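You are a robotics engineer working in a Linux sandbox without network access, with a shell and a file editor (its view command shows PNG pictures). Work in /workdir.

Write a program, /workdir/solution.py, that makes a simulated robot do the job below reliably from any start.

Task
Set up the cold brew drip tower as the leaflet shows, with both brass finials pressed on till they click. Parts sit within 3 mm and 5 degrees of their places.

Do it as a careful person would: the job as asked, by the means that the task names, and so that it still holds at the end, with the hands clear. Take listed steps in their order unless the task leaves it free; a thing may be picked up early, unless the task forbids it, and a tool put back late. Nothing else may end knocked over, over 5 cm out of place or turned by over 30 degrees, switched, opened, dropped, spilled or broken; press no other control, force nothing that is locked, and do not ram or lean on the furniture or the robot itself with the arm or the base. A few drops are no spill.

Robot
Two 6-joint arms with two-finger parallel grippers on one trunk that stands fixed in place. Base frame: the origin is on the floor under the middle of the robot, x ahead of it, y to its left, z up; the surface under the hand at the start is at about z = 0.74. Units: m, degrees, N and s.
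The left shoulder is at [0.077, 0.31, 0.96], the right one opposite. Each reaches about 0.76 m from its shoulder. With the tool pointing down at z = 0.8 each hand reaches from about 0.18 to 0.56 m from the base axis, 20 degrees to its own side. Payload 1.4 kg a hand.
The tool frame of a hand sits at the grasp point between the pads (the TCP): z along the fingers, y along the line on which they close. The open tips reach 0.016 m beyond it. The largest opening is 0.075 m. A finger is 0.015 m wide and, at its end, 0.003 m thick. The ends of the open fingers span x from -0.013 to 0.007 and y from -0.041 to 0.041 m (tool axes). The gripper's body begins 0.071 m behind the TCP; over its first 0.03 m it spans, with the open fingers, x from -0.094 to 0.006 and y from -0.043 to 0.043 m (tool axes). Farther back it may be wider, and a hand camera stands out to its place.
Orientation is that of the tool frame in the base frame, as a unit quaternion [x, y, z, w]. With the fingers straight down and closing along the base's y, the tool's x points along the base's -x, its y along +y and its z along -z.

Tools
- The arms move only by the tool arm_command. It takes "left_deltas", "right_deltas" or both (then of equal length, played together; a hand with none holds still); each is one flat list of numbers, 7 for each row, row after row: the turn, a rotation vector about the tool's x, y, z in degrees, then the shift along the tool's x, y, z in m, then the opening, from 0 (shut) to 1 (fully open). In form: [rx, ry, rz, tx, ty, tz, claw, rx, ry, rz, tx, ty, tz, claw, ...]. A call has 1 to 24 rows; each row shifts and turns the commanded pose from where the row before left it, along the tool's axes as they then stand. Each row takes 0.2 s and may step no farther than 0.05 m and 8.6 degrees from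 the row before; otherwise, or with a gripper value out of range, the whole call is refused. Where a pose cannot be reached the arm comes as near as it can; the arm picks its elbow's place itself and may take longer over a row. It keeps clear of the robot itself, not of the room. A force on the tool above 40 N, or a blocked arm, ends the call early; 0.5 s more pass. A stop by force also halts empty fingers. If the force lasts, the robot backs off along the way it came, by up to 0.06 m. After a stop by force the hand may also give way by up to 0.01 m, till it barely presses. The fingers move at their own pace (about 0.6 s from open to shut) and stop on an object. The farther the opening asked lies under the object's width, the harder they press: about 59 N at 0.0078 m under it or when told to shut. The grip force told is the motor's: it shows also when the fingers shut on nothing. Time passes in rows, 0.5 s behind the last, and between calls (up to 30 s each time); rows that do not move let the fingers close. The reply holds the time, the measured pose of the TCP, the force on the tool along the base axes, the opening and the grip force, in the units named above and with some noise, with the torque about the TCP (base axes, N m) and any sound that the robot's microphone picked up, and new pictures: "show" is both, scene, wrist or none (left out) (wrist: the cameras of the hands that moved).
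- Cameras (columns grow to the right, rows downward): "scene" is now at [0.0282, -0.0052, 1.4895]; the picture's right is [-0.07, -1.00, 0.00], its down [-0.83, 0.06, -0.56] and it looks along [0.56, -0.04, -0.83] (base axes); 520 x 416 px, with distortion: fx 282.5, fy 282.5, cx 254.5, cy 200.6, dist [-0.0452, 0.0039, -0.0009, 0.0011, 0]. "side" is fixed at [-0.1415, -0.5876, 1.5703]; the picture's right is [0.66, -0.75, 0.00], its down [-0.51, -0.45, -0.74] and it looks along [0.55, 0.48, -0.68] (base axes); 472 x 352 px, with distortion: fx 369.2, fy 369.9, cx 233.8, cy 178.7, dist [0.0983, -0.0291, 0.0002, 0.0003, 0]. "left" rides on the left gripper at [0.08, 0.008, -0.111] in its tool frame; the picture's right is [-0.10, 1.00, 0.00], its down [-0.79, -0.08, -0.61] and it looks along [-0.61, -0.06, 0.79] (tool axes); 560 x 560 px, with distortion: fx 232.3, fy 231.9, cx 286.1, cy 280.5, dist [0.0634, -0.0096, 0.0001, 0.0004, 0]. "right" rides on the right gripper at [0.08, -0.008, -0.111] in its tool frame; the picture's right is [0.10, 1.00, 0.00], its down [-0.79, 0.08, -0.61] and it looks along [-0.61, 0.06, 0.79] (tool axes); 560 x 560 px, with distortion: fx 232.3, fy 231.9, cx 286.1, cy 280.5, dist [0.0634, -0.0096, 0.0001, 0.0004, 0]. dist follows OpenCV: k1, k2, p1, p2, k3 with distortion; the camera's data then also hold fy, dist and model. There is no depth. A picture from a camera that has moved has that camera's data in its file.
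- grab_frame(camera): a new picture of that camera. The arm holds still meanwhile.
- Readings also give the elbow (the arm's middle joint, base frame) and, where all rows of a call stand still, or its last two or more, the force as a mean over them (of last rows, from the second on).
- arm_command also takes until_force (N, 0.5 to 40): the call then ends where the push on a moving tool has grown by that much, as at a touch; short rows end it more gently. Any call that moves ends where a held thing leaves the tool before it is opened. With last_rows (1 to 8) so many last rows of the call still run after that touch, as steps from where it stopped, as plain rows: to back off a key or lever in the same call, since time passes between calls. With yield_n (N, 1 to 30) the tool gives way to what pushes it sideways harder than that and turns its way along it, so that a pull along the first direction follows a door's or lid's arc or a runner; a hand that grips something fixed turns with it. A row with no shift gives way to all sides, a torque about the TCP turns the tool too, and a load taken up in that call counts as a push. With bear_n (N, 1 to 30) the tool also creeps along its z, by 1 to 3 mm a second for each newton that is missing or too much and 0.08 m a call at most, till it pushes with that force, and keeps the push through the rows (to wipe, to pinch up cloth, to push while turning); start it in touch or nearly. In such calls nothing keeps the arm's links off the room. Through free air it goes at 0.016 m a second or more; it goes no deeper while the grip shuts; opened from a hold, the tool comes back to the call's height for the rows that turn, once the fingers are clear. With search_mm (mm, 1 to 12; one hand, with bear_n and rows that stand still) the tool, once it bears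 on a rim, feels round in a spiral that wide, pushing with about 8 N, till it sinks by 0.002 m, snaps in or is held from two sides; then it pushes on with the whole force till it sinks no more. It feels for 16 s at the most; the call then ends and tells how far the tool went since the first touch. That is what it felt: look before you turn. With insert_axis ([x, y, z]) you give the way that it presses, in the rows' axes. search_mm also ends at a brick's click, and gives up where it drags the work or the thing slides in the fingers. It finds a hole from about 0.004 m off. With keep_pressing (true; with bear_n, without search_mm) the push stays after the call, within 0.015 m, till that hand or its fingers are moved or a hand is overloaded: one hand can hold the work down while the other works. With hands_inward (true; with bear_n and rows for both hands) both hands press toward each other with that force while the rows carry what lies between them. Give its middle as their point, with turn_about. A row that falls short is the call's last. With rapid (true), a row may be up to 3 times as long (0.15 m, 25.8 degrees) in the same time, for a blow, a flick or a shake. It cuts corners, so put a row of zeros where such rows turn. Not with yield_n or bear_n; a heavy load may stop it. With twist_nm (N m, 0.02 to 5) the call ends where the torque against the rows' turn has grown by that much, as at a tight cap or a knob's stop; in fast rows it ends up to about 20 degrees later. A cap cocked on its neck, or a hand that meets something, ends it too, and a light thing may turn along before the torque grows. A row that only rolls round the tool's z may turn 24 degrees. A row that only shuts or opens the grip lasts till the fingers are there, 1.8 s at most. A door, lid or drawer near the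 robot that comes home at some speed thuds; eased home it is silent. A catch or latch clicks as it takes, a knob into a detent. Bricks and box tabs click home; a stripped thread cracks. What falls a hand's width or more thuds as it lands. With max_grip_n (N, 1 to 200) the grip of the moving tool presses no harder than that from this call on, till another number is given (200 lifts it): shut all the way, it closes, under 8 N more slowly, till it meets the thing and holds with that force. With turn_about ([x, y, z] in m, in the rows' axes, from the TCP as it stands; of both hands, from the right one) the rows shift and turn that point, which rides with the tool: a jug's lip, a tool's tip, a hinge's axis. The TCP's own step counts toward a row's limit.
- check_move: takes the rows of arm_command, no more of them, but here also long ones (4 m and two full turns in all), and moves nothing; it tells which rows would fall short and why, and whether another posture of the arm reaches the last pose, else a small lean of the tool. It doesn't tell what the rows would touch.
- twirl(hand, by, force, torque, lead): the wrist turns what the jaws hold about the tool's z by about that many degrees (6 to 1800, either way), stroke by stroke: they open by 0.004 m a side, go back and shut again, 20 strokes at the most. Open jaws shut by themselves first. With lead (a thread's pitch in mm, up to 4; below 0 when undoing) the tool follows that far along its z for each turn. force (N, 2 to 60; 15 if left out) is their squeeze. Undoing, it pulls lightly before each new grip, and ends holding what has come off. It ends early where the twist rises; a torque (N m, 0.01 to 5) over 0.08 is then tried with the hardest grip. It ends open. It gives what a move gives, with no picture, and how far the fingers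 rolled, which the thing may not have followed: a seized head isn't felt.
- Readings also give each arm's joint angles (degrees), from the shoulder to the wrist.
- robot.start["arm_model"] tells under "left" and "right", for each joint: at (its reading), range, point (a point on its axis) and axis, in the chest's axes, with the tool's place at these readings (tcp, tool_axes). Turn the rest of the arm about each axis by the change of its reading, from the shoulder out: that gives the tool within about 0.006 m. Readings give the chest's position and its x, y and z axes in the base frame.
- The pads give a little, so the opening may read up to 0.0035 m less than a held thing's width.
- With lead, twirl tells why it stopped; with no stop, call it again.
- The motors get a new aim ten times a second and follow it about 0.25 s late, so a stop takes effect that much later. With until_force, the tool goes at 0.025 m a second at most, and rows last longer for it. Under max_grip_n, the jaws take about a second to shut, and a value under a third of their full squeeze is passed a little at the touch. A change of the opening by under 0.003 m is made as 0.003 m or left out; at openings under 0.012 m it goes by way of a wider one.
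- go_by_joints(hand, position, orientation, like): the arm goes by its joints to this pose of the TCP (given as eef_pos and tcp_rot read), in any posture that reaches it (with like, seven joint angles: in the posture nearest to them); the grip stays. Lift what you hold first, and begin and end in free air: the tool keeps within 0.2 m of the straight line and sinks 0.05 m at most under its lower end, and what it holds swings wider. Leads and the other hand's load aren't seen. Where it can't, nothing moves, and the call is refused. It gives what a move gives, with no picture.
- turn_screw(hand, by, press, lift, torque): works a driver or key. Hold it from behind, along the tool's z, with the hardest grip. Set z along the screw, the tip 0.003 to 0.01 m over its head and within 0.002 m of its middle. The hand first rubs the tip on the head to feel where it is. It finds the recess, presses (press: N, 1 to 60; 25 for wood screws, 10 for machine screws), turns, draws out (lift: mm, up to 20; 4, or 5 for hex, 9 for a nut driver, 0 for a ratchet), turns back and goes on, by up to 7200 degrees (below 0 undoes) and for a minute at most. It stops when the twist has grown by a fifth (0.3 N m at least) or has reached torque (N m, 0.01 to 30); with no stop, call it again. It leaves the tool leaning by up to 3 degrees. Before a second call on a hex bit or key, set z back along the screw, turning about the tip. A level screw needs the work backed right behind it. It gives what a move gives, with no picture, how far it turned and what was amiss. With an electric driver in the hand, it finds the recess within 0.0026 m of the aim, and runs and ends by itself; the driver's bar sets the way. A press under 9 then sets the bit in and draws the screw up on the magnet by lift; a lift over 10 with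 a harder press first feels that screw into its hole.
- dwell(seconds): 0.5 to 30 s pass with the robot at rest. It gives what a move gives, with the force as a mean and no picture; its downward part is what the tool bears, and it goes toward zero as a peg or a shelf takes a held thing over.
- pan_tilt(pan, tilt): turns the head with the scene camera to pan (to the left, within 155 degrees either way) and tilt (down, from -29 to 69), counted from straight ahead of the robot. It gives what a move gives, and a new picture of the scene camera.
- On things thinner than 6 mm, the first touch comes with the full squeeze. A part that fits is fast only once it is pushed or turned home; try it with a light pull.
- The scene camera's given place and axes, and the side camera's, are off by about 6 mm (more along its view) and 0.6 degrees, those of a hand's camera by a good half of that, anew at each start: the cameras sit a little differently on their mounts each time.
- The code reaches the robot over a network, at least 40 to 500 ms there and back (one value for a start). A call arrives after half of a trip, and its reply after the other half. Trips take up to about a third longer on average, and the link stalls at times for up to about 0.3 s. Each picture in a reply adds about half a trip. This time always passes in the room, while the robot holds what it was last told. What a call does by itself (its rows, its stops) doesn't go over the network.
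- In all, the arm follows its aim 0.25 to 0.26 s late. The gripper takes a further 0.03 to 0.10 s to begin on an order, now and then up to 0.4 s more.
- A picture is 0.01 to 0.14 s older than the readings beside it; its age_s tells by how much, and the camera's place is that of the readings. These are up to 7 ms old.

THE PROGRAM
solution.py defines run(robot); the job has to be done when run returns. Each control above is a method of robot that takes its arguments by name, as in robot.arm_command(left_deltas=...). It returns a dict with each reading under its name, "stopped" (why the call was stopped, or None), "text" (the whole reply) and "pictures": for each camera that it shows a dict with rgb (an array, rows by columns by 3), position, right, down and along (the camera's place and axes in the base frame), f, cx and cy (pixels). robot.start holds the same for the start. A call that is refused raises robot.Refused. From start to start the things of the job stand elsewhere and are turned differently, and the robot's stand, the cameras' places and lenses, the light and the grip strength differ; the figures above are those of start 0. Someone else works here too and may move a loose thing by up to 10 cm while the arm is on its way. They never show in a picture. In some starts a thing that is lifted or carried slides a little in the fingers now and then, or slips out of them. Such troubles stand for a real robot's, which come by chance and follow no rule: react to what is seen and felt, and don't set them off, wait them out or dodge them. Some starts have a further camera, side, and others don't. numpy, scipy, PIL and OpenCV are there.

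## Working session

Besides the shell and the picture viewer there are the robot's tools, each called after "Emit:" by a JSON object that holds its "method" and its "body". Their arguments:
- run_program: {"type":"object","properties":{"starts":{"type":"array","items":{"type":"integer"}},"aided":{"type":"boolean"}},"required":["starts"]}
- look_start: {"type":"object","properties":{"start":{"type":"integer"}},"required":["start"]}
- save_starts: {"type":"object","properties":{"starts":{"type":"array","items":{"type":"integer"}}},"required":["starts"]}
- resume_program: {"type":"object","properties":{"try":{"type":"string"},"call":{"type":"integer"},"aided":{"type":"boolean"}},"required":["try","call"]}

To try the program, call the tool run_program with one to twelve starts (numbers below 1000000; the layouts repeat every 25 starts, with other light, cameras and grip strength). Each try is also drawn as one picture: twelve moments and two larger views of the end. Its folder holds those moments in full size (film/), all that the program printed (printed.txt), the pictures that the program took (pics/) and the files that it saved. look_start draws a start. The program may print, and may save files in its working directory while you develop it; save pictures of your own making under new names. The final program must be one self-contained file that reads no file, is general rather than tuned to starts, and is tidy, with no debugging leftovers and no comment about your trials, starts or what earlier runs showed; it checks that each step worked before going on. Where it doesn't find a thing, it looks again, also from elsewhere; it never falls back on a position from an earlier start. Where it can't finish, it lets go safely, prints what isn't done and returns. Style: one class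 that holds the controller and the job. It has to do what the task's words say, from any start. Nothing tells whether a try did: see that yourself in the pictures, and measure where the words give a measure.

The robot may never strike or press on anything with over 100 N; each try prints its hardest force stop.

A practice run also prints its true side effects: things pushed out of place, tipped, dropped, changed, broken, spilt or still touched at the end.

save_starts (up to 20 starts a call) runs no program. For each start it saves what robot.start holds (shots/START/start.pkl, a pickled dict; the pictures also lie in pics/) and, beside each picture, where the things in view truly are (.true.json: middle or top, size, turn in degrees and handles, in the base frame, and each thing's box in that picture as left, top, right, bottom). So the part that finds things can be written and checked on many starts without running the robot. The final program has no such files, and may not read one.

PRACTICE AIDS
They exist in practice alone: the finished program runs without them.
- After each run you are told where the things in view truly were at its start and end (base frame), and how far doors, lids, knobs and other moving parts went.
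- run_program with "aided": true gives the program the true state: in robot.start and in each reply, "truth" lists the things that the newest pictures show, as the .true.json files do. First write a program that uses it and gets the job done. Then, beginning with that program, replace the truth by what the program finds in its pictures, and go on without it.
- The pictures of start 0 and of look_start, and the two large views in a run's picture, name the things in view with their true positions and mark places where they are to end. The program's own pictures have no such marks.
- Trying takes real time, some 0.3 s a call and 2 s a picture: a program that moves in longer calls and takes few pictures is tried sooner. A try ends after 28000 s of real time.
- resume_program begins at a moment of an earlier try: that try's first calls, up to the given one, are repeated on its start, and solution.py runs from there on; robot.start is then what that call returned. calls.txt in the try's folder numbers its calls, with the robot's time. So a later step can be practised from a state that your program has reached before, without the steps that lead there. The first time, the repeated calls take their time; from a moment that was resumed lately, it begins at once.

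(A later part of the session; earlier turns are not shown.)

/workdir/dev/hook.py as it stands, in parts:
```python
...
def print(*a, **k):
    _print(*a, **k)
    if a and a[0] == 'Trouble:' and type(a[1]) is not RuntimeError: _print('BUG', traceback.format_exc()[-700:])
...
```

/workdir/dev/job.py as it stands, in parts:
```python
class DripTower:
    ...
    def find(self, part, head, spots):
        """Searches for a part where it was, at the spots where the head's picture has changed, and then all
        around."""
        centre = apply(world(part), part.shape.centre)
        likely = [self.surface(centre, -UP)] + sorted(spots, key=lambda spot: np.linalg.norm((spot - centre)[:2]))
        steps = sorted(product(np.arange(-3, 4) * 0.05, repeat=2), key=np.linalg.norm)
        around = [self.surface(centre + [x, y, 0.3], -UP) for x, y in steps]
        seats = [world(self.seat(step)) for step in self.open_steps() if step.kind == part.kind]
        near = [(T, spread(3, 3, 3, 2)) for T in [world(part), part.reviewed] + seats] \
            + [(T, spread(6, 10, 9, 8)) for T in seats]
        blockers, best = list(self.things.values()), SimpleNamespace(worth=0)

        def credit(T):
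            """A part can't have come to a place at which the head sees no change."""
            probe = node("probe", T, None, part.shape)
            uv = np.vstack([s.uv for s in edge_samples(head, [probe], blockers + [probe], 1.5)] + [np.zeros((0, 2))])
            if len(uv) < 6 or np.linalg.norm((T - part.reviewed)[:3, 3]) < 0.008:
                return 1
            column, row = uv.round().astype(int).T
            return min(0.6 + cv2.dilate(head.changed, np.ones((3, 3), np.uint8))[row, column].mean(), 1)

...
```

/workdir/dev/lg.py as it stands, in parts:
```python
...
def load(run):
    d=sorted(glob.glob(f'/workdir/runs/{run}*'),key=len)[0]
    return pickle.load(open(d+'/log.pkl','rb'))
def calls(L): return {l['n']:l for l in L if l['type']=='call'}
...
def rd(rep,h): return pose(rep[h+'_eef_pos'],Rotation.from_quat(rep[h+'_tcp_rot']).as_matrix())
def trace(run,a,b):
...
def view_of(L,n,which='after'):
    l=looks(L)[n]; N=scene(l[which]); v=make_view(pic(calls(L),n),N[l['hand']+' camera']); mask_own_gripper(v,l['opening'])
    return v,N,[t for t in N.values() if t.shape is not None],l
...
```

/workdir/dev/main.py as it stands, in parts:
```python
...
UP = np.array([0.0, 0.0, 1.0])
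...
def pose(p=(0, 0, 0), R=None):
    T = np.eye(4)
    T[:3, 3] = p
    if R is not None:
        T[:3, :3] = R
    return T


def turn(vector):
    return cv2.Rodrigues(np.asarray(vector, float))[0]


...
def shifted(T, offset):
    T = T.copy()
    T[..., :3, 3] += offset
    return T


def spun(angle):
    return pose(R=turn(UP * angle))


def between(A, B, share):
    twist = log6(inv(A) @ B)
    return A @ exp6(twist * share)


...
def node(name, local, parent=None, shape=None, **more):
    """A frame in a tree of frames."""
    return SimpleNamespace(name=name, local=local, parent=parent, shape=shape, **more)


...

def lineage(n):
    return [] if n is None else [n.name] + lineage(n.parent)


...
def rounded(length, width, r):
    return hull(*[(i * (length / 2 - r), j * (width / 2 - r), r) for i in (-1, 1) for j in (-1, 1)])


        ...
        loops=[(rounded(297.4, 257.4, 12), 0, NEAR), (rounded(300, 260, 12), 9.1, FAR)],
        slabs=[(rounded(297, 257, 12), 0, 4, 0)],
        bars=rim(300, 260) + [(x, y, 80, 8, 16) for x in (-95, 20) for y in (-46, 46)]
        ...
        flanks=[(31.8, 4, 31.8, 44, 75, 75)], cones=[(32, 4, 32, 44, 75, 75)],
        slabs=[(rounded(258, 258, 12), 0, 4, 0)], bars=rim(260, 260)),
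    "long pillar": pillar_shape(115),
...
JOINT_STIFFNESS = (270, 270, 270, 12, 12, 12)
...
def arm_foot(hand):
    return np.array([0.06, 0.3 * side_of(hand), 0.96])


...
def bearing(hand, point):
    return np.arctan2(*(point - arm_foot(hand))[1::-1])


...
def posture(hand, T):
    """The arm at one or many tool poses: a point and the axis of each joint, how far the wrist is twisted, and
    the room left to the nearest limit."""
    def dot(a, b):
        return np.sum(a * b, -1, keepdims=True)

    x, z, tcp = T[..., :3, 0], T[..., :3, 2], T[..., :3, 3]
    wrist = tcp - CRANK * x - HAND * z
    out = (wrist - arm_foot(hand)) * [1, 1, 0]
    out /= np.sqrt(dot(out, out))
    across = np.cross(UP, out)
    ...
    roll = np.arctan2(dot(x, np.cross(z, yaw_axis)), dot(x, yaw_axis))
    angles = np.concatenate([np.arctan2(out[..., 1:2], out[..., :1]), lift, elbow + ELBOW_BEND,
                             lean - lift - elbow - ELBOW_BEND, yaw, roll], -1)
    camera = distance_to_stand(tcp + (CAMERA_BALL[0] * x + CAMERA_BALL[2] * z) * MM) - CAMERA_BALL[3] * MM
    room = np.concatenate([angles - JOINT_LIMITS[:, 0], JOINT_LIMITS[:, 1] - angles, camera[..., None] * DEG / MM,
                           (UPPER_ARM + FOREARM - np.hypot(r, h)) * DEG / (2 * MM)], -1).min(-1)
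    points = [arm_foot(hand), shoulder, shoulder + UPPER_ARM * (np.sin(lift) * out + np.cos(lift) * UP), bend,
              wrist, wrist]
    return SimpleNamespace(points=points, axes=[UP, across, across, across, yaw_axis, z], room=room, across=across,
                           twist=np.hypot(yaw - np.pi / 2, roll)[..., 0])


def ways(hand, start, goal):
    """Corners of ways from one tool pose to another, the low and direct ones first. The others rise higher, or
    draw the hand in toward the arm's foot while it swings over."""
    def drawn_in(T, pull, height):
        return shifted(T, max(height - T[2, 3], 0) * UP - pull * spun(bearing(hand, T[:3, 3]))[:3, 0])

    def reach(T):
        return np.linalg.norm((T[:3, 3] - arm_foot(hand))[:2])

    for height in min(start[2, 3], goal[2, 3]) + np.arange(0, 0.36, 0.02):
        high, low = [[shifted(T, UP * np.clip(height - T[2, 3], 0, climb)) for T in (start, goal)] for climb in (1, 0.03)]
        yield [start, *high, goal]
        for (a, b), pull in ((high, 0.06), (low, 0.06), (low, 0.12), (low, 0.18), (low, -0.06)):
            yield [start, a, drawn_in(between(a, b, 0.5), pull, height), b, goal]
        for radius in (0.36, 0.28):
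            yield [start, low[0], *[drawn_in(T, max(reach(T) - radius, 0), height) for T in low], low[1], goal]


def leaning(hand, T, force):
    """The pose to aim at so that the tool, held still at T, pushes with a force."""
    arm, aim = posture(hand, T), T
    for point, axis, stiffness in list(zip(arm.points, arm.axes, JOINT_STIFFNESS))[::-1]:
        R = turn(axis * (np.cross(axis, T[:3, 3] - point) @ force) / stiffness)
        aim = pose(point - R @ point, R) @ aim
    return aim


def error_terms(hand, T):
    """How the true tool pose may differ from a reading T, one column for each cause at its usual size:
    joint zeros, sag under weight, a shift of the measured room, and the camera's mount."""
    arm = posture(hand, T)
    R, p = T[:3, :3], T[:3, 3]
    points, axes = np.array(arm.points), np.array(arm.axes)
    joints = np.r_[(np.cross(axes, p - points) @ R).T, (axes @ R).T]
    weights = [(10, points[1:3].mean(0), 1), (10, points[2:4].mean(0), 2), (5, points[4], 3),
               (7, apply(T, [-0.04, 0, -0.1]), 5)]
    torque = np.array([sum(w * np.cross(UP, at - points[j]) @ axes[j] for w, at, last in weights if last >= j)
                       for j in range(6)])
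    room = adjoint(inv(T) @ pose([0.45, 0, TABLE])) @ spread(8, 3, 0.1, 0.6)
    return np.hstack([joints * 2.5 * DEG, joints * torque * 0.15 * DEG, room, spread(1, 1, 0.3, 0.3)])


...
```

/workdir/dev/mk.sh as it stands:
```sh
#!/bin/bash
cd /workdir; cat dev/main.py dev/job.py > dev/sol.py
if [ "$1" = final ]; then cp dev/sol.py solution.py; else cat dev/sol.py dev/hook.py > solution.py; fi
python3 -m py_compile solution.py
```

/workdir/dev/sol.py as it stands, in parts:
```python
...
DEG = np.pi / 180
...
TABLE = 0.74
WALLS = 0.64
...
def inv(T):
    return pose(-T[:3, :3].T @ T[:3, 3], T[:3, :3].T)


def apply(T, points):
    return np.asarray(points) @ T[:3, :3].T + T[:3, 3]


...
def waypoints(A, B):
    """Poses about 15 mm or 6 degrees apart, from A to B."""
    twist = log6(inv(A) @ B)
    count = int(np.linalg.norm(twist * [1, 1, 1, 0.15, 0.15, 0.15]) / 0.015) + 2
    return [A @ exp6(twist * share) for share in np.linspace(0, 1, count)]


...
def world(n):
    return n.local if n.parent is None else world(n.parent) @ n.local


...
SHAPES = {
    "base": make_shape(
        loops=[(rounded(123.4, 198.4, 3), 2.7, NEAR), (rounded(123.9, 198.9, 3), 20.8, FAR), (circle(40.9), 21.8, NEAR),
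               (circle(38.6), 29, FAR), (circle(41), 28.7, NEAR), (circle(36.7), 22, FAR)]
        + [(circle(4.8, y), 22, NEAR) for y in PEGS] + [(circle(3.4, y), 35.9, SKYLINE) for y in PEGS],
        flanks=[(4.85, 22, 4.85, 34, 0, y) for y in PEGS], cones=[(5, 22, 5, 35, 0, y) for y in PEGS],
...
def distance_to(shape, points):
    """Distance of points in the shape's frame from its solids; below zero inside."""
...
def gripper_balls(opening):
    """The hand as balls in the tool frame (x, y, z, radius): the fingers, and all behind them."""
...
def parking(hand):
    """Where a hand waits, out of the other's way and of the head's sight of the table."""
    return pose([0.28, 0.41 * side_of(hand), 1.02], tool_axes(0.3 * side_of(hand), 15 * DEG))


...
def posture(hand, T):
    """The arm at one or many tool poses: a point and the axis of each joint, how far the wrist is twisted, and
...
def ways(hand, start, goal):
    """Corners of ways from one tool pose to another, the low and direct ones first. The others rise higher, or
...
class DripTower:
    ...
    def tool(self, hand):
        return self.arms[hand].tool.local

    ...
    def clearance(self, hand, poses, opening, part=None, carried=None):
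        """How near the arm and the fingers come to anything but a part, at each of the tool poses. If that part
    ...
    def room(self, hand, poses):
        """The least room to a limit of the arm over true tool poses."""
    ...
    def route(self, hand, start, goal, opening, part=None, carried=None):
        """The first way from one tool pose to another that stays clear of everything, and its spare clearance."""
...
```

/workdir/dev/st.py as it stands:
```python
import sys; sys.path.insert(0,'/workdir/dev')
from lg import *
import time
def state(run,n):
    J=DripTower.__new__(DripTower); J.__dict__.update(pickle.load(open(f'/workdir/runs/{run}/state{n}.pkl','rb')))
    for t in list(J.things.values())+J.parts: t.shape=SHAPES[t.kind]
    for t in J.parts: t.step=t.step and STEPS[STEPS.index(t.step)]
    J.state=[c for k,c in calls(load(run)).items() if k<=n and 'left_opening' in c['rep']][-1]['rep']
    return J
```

View /workdir/v/a.png

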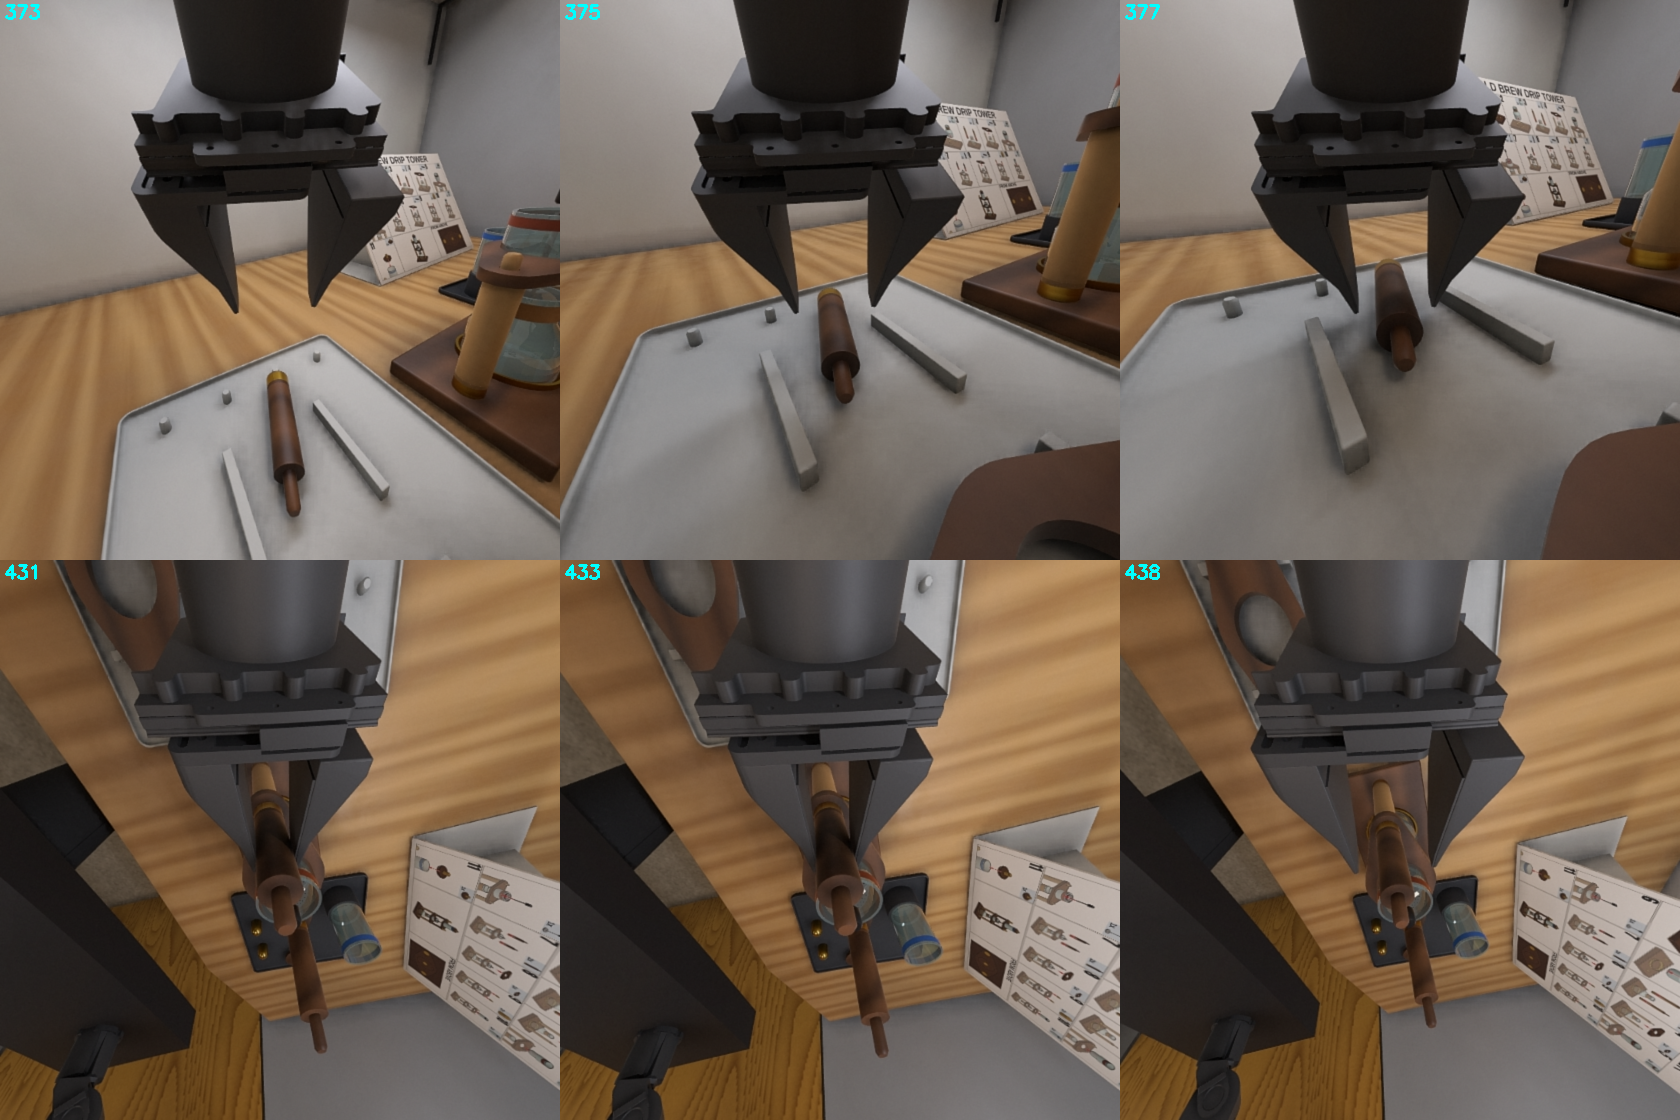

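```bash
cd /workdir; python3 - <<'E'
import sys; sys.path.insert(0,'dev')
from st import *
trace('022_start50',376,381)
J=state('022_start50',438)
h='left'; T=J.tool(h); print(T[:3,3],T[:3,2],T[:3,0], J.room(h,[T])/DEG, J.clearance(h,[T],0.046))
print(J.state['left_joint angles'])
t0=time.time(); w,sp=J.route(h,T,parking(h),0.046); print(sp,w is not None,time.time()-t0)
n=0
for c in ways(h,T,parking(h)):
    path=np.array([P for a,b in zip(c,c[1:]) for P in waypoints(a,b)])
    r=posture(h,path).room/DEG
    n+=1
    if n%9==1: print(len(c),r.min().round(1),r.argmin(),len(r), np.minimum(*J.clearance(h,path,0.046)).min().round(3))
E
```

```text
376 l {} cmd [ 10.8  -5.  -33.4] got [ 10.7  -5.  -33.1] rot [ 0.1 -0.2 -0.3] F [-0.3, 1.2, 1.1] j [6.9, 34.5, 0.0, 114.2, 0.5, 79.4, -17.6]
378 l {} cmd [  3.1  -1.1 -11.3] got [ 3.8 -1.8 -8.1] rot [-0.1 -0.1 -0.2] F [-3.8, 1.7, 11.6] j [7.2, 36.3, 0.0, 113.5, -0.8, 79.8, -17.5]
379 l {} cmd [-0.7  0.7 -3.2] got [-0.1  0.  -0.9] rot [-0.1 -0.2 -0. ] F [-5.1, 1.7, 17.8] j [7.1, 36.4, 0.0, 113.6, -1.0, 79.7, -17.5]
380 l {} cmd [-0.6  0.7 -2.3] got [ 5.5 -1.5  0.1] rot [-0.  -1.4  0.2] F [-5.2, 1.3, 16.6] j [7.1, 36.9, 0.0, 113.4, -2.4, 79.3, -17.7]
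381 l {} cmd [  0.3  -1.2 160.6] got [ -2.1   0.2 149.8] rot [0.5 1.8 0.2] F [0.1, -0.3, -1.5] j [7.3, 20.8, 0.0, 98.0, 31.0, 79.6, -18.0]
[0.4 0.1 1. ] [-0.2 -0.9 -0.3] [-0.1 -0.3  0.9] 16.7799104072328 (array([0.1]), array([0.]))
[4.6, 38.7, 0.0, 88.8, 63.1, 18.7, 74.6]
-1.0 False 0.1650218963623047
4 -2.0 15 35 0.02
5 -1.7 18 38 0.02
5 -3.5 19 39 0.02
5 -8.7 25 43 0.02
5 -16.9 27 47 0.02
5 -39.3 20 41 0.02
6 -25.2 25 49 0.02
6 -30.1 29 53 0.02
4 -51.7 25 56 0.02
5 -56.8 35 60 0.02
5 -60.0 26 48 0.02
5 -64.5 30 52 0.02
5 -68.3 32 56 0.02
5 -63.2 26 53 0.02
6 -66.3 29 72 0.02
6 -80.8 28 74 0.02
```

```bash
cd /workdir; python3 - <<'E'
import sys; sys.path.insert(0,'dev')
from st import *
L=load('022_start50'); C=calls(L)
v,N,things,l=view_of(L,377)
T0=world(N['left']); r0=rd(C[376]['rep'],'left')
for n in (376,378,379,380):
    T=rd(C[n]['rep'],'left')@inv(r0)@T0
    f,b=gripper_balls(0.046)
    out=[]
    for t in things:
        for nm,B in (('fing',f),('body',b)):
            d=distance_to(t.shape,apply(inv(world(t))@T,B[:,:3]))-B[:,3]
            if d.min()<0.012: out.append((t.name,nm,round(d.min()*1e3,1),B[d.argmin()]*1e3))
    print(n,T[:3,3]*1e3,out, C[n]['rep']['left_wrist_torque'])
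print(world(N['short pillar 2'])[:3,3]*1e3, (inv(T)@world(N['short pillar 2']))[:3]*[1,1,1,1e3])
E
```

```text
376 [490.2 233.7 767.3] [('frame tray', 'fing', np.float64(7.5), array([ 6. , 25.6, 14. ,  1. ])), ('short pillar 2', 'fing', np.float64(9.8), array([ 6., 23.,  6.,  1.]))] [0.01, 0.04, 0.0]
378 [494.  231.9 759.2] [('frame tray', 'fing', np.float64(-0.5), array([ 6. , 25.6, 14. ,  1. ])), ('short pillar 2', 'fing', np.float64(9.7), array([-3.3, 23. ,  6. ,  1. ]))] [-0.03, 0.03, -0.07]
379 [493.9 231.9 758.3] [('frame tray', 'fing', np.float64(-1.4), array([  6. , -25.6,  14. ,   1. ])), ('short pillar 2', 'fing', np.float64(9.6), array([-3.3, 23. ,  6. ,  1. ]))] [0.03, 0.22, -0.06]
380 [499.5 230.4 758.4] [('frame tray', 'fing', np.float64(-1.2), array([  6. , -25.6,  14. ,   1. ])), ('short pillar 2', 'fing', np.float64(9.4), array([ -3.3, -23. ,   6. ,   1. ]))] [-0.03, 0.23, -0.04]
[545.8 208.  756.1] [[ -0.5   0.    0.9 -42.6]
 [  0.    1.   -0.   -0.5]
 [ -0.9  -0.   -0.5  28.9]]
```

```bash
cd /workdir; python3 - <<'E'
import re
m=open('dev/main.py').read()
m=m.replace("slabs=[(rounded(297, 257, 12), 0, 4, 0)]","slabs=[(rounded(297, 257, 12), -20, 4, 0)]")
m=m.replace("slabs=[(rounded(258, 258, 12), 0, 4, 0)]","slabs=[(rounded(258, 258, 12), -20, 4, 0)]")
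m=m.replace('''    """The arm at one or many tool poses: a point and the axis of each joint, how far the wrist is twisted, and
    the room left to the nearest limit."""''','''    """The arm at one or many tool poses: a point, the axis and the angle of each joint, how far the wrist is
    twisted, and the room left to the nearest limit."""''')
m=m.replace('''    return SimpleNamespace(points=points, axes=[UP, across, across, across, yaw_axis, z], room=room, across=across,
                           twist=np.hypot(yaw - np.pi / 2, roll)[..., 0])
''','''    return SimpleNamespace(points=points, axes=[UP, across, across, across, yaw_axis, z], angles=angles, room=room,
                           across=across, twist=np.hypot(yaw - np.pi / 2, roll)[..., 0])


def bent(hand, T, changes):
    """The tool's pose after the joints have turned on from T by these angles."""
    arm = posture(hand, T)
    for point, axis, change in list(zip(arm.points, arm.axes, changes))[::-1]:
        R = turn(axis * change)
        T = pose(point - R @ point, R) @ T
    return T
''')
a=m.index('def ways(hand'); b=m.index('def error_terms')
m=m[:a]+'''def ways(hand, start, goal):
    """Corners of ways from one tool pose to another, the low and direct ones first. The others rise higher, draw
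    the hand in toward the arm's foot while it swings over, or turn all joints evenly."""
    def lifted(T, height, most=1.0):
        return shifted(T, np.clip(height - T[2, 3], 0, most) * UP)

    def drawn_in(T, pull, height):
        return shifted(lifted(T, height), -pull * spun(bearing(hand, T[:3, 3]))[:3, 0])

    def reach(T):
        return np.linalg.norm((T[:3, 3] - arm_foot(hand))[:2])

    heights = min(start[2, 3], goal[2, 3]) + np.arange(0, 0.36, 0.02)
    for height in heights:
        high, low = [[lifted(T, height, most) for T in (start, goal)] for most in (1.0, 0.03)]
        yield [start, *high, goal]
        for (a, b), pull in ((high, 0.06), (low, 0.06), (low, 0.12), (low, 0.18), (low, -0.06)):
            yield [start, a, drawn_in(between(a, b, 0.5), pull, height), b, goal]
        for radius in (0.36, 0.28):
            yield [start, low[0], *[drawn_in(T, max(reach(T) - radius, 0), height) for T in low], low[1], goal]
    for first, second in product(heights[::2], heights[::4]):
        a, b = lifted(start, first), lifted(goal, second)
        change = posture(hand, b).angles - posture(hand, a).angles
        yield [start, a, *[bent(hand, a, share * change) for share in (0.25, 0.5, 0.75)], b, goal]


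def leaning(hand, T, force):
    """The pose to aim at so that the tool, held still at T, pushes with a force."""
    arm = posture(hand, T)
    torques = [np.cross(axis, T[:3, 3] - point) @ force for point, axis in zip(arm.points, arm.axes)]
    return bent(hand, T, np.divide(torques, JOINT_STIFFNESS))


'''+m[b:]
open('dev/main.py','w').write(m)
j=open('dev/job.py').read()
j=j.replace('''            """A part can't have come to a place at which the head sees no change."""
            probe = node("probe", T, None, part.shape)
''','''            """A part can't be where its like stands, and has hardly come to where the head sees no change."""
            if any(np.linalg.norm(apply(T, part.shape.centre) - middle(twin)) < 0.02 for twin in twins):
                return 0
            probe = node("probe", T, None, part.shape)
''')
j=j.replace('''        blockers, best = list(self.things.values()), SimpleNamespace(worth=0)
''','''        blockers, best = list(self.things.values()), SimpleNamespace(worth=0)
        twins = [other for other in blockers if other.kind.split()[-1] == part.kind.split()[-1]]
''')
j=j.replace("        centre = apply(world(part), part.shape.centre)\n        likely","        centre = middle(part)\n        likely")
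open('dev/job.py','w').write(j)
m=open('dev/main.py').read()
m=m.replace('''def lineage(n):''','''def middle(n):
    return apply(world(n), n.shape.centre)


def lineage(n):''')
open('dev/main.py','w').write(m)
E
grep -n "middle" dev/job.py dev/main.py | grep -v '"""' | head -20
```

```text
dev/job.py:134:        middle = world(self.things["base"])[1, 3] if self.things else 0
dev/job.py:135:        gaps = np.minimum(points[..., 2] - TABLE, WALLS - abs(points[..., 1] - middle))
dev/job.py:396:        centre = middle(part)
dev/job.py:408:            if any(np.linalg.norm(apply(T, part.shape.centre) - middle(twin)) < 0.02 for twin in twins):
dev/main.py:117:def middle(n):
dev/main.py:450:        middle=np.array([picture["cx"], picture["cy"]]), dist=np.asarray(picture.get("dist", np.zeros(5)), float),
dev/main.py:468:                     y * gain + p1 * (r2 + 2 * y * y) + 2 * p2 * x * y], -1) * view.focal + view.middle
dev/main.py:693:    matrix = np.array([[view.focal[0], 0, view.middle[0]], [0, view.focal[1], view.middle[1]], [0, 0, 1]])
```

```bash
cd /workdir; python3 - <<'E'
j=open('dev/job.py').read()
j=j.replace('''        middle = world(self.things["base"])[1, 3] if self.things else 0
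        gaps = np.minimum(points[..., 2] - TABLE, WALLS - abs(points[..., 1] - middle))''','''        across = points[..., 1] - (world(self.things["base"])[1, 3] if self.things else 0)
        gaps = np.minimum(points[..., 2] - TABLE, WALLS - abs(across))''')
open('dev/job.py','w').write(j)
E
dev/mk.sh; python3 - <<'E'
import sys; sys.path.insert(0,'/workdir/dev')
from st import *
J=state('022_start50',438)
for t in J.things.values(): t.shape=SHAPES[t.kind]
h='left'; T=J.tool(h)
t0=time.time(); w,sp=J.route(h,T,parking(h),0.046); print(sp,w and len(w),time.time()-t0)
a,b=T,parking(h); ch=posture(h,b).angles-posture(h,a).angles; print(np.abs(bent(h,a,ch)-b).max())
E
cat dev/t_rand.py
```

```text
0.009948029535175476 4 0.1754908561706543
8.325287363390168e-16
import sys; sys.path.insert(0,'/workdir/dev')
from t_plan import *
mode=sys.argv[1]; a,b=map(int,sys.argv[2:4])
def case(seed):
    rng=np.random.default_rng(seed); i=int(rng.integers(25)); k=int(rng.choice([1,2,6,7])) if mode=='pillar' else int(rng.choice([5,9,10,11,11,12,0,4])) if mode=='fall' else int(rng.integers(13)); J=make(i,seed)
    for step in STEPS[:k]:
        c=[q for q in J.parts if q.kind==step.kind and q.step is None]; J.settle(c[rng.integers(len(c))],J.seat(step))
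    step=STEPS[k]; c=[q for q in J.parts if q.kind==step.kind and q.step is None]; part=c[rng.integers(len(c))]
    for other in c:
        if other is not part: other.kind='x'+other.kind
    T0=world(part); base=world(J.things['base'])[:3,3]
    for _ in range(300):
        if mode in ('pillar','fall'):
            ang=rng.uniform(0,2*np.pi); spot=T0[:3,3]+rng.uniform(0.3,1.1)*2*part.shape.radius*spun(ang)[:3,0]; spot[2]=TABLE+0.06
            st=[s for s in stances(part.kind) if abs(s[2,2])<0.5] or [np.eye(4)]; best=None; hd=ang+rng.normal()*0.3+np.pi*(rng.uniform()<0.15)
            for tl in range(-20,21,4):
                P=resting(part.kind,pose(R=turn([0,tl*DEG,0]))@st[0],spot,hd); P=shifted(P,(TABLE+0.08-apply(P,part.shape.centre)[2])*UP)
                drops=np.arange(0,-0.075,-0.0005)[:,None]*UP; g=J.gaps(apply(P,part.shape.skin)+drops[:,None],part).min(1); j=(g<0.0002).argmax(); P=shifted(P,drops[j])
                if best is None or apply(P,part.shape.centre)[2]<best[0]: best=apply(P,part.shape.centre)[2],P
            T=best[1]
            if best[0]<TABLE+(0.04 if mode=='pillar' else apply(st[0],part.shape.centre)[2]+0.012): break
            continue
        ang=rng.uniform(0,2*np.pi); spot=T0[:3,3]+rng.uniform(0.02,0.1)*spun(ang)[:3,0]
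        if mode=='lie': spot=spot+rng.uniform(0,0.5)*(base-T0[:3,3])
        st=[s for s in stances(part.kind) if abs(s[2,2])<0.35] if mode=='lie' or part.kind=='water chamber' else [np.eye(4)]
        if not st: st=[np.eye(4)]
        spot[2]=TABLE+0.03
        T=resting(part.kind,st[0],spot,rng.uniform(-np.pi,np.pi) if mode=='lie' or part.kind!='plate' else heading_of(T0)+rng.normal()*0.2)
        drops=np.arange(0,-0.031,-0.0005)[:,None]*UP
        g=J.gaps(apply(T,part.shape.skin)+drops[:,None],part).min(1); j=(g<0.0002).argmax()
        T=shifted(T,drops[j]); low=apply(T,part.shape.skin)[:,2].min()-TABLE
        if g[0]>0.003 and (low<0.005 or part.kind=='plate' and low<0.017) and spot[0]>base[0]-0.2: break
    part.parent=None; part.local=T
    for other in c:
        if other is not part: other.kind=other.kind[1:]; other.step=STEPS[0].__class__(z=0)
    return J,step,part,i
if __name__=='__main__':
  bad=0
  for seed in range(a,b):
    J,step,part,i=case(seed); T=world(part); t0=time.time()
    s=f'{seed} L{i} {part.name} {np.round(T[:3,3]*1000)} tilt {tilt_of(T)/DEG:.0f} to {np.arctan2(T[1,2],T[0,2])/DEG:.0f}:'; ok=False
    for n in range(4):
        for q in J.parts: q.reviewed=world(q)
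        try: p=J.plan(step)
        except RuntimeError as e: s+=' NONE'; break
        q=p.part; place,spin=p.goal.place,p.goal.spin
        s+=f' {"" if q is part else q.name+" "}{p.hand[0].upper()}{p.grip.pitch/DEG:.0f}:{p.cost:.0f}>{"seat" if place.step else "rest%.0f"%place.cost}'
        out=waiting(q.kind,world(place)@spin@p.grip.pose); J.settle(q,place)
        back=J.route(p.hand,out,parking(p.hand),HANDLING[q.kind].gap)[1]
        if back<-0.002: s+=f' [back {back/MM:.0f}]'
        if place.step: ok=True; break
    bad+=not ok
    if not ok or n>0 or 'back' in s or p.cost>25: print(s,'%.0fs'%(time.time()-t0),flush=True)
  print('bad',bad,'of',b-a)
```

```bash
cd /workdir; (nice -n 19 python3 dev/t_rand.py pillar 0 60 > /tmp/rand_pillar.txt 2>&1 &)
```

```text
(no output)
```

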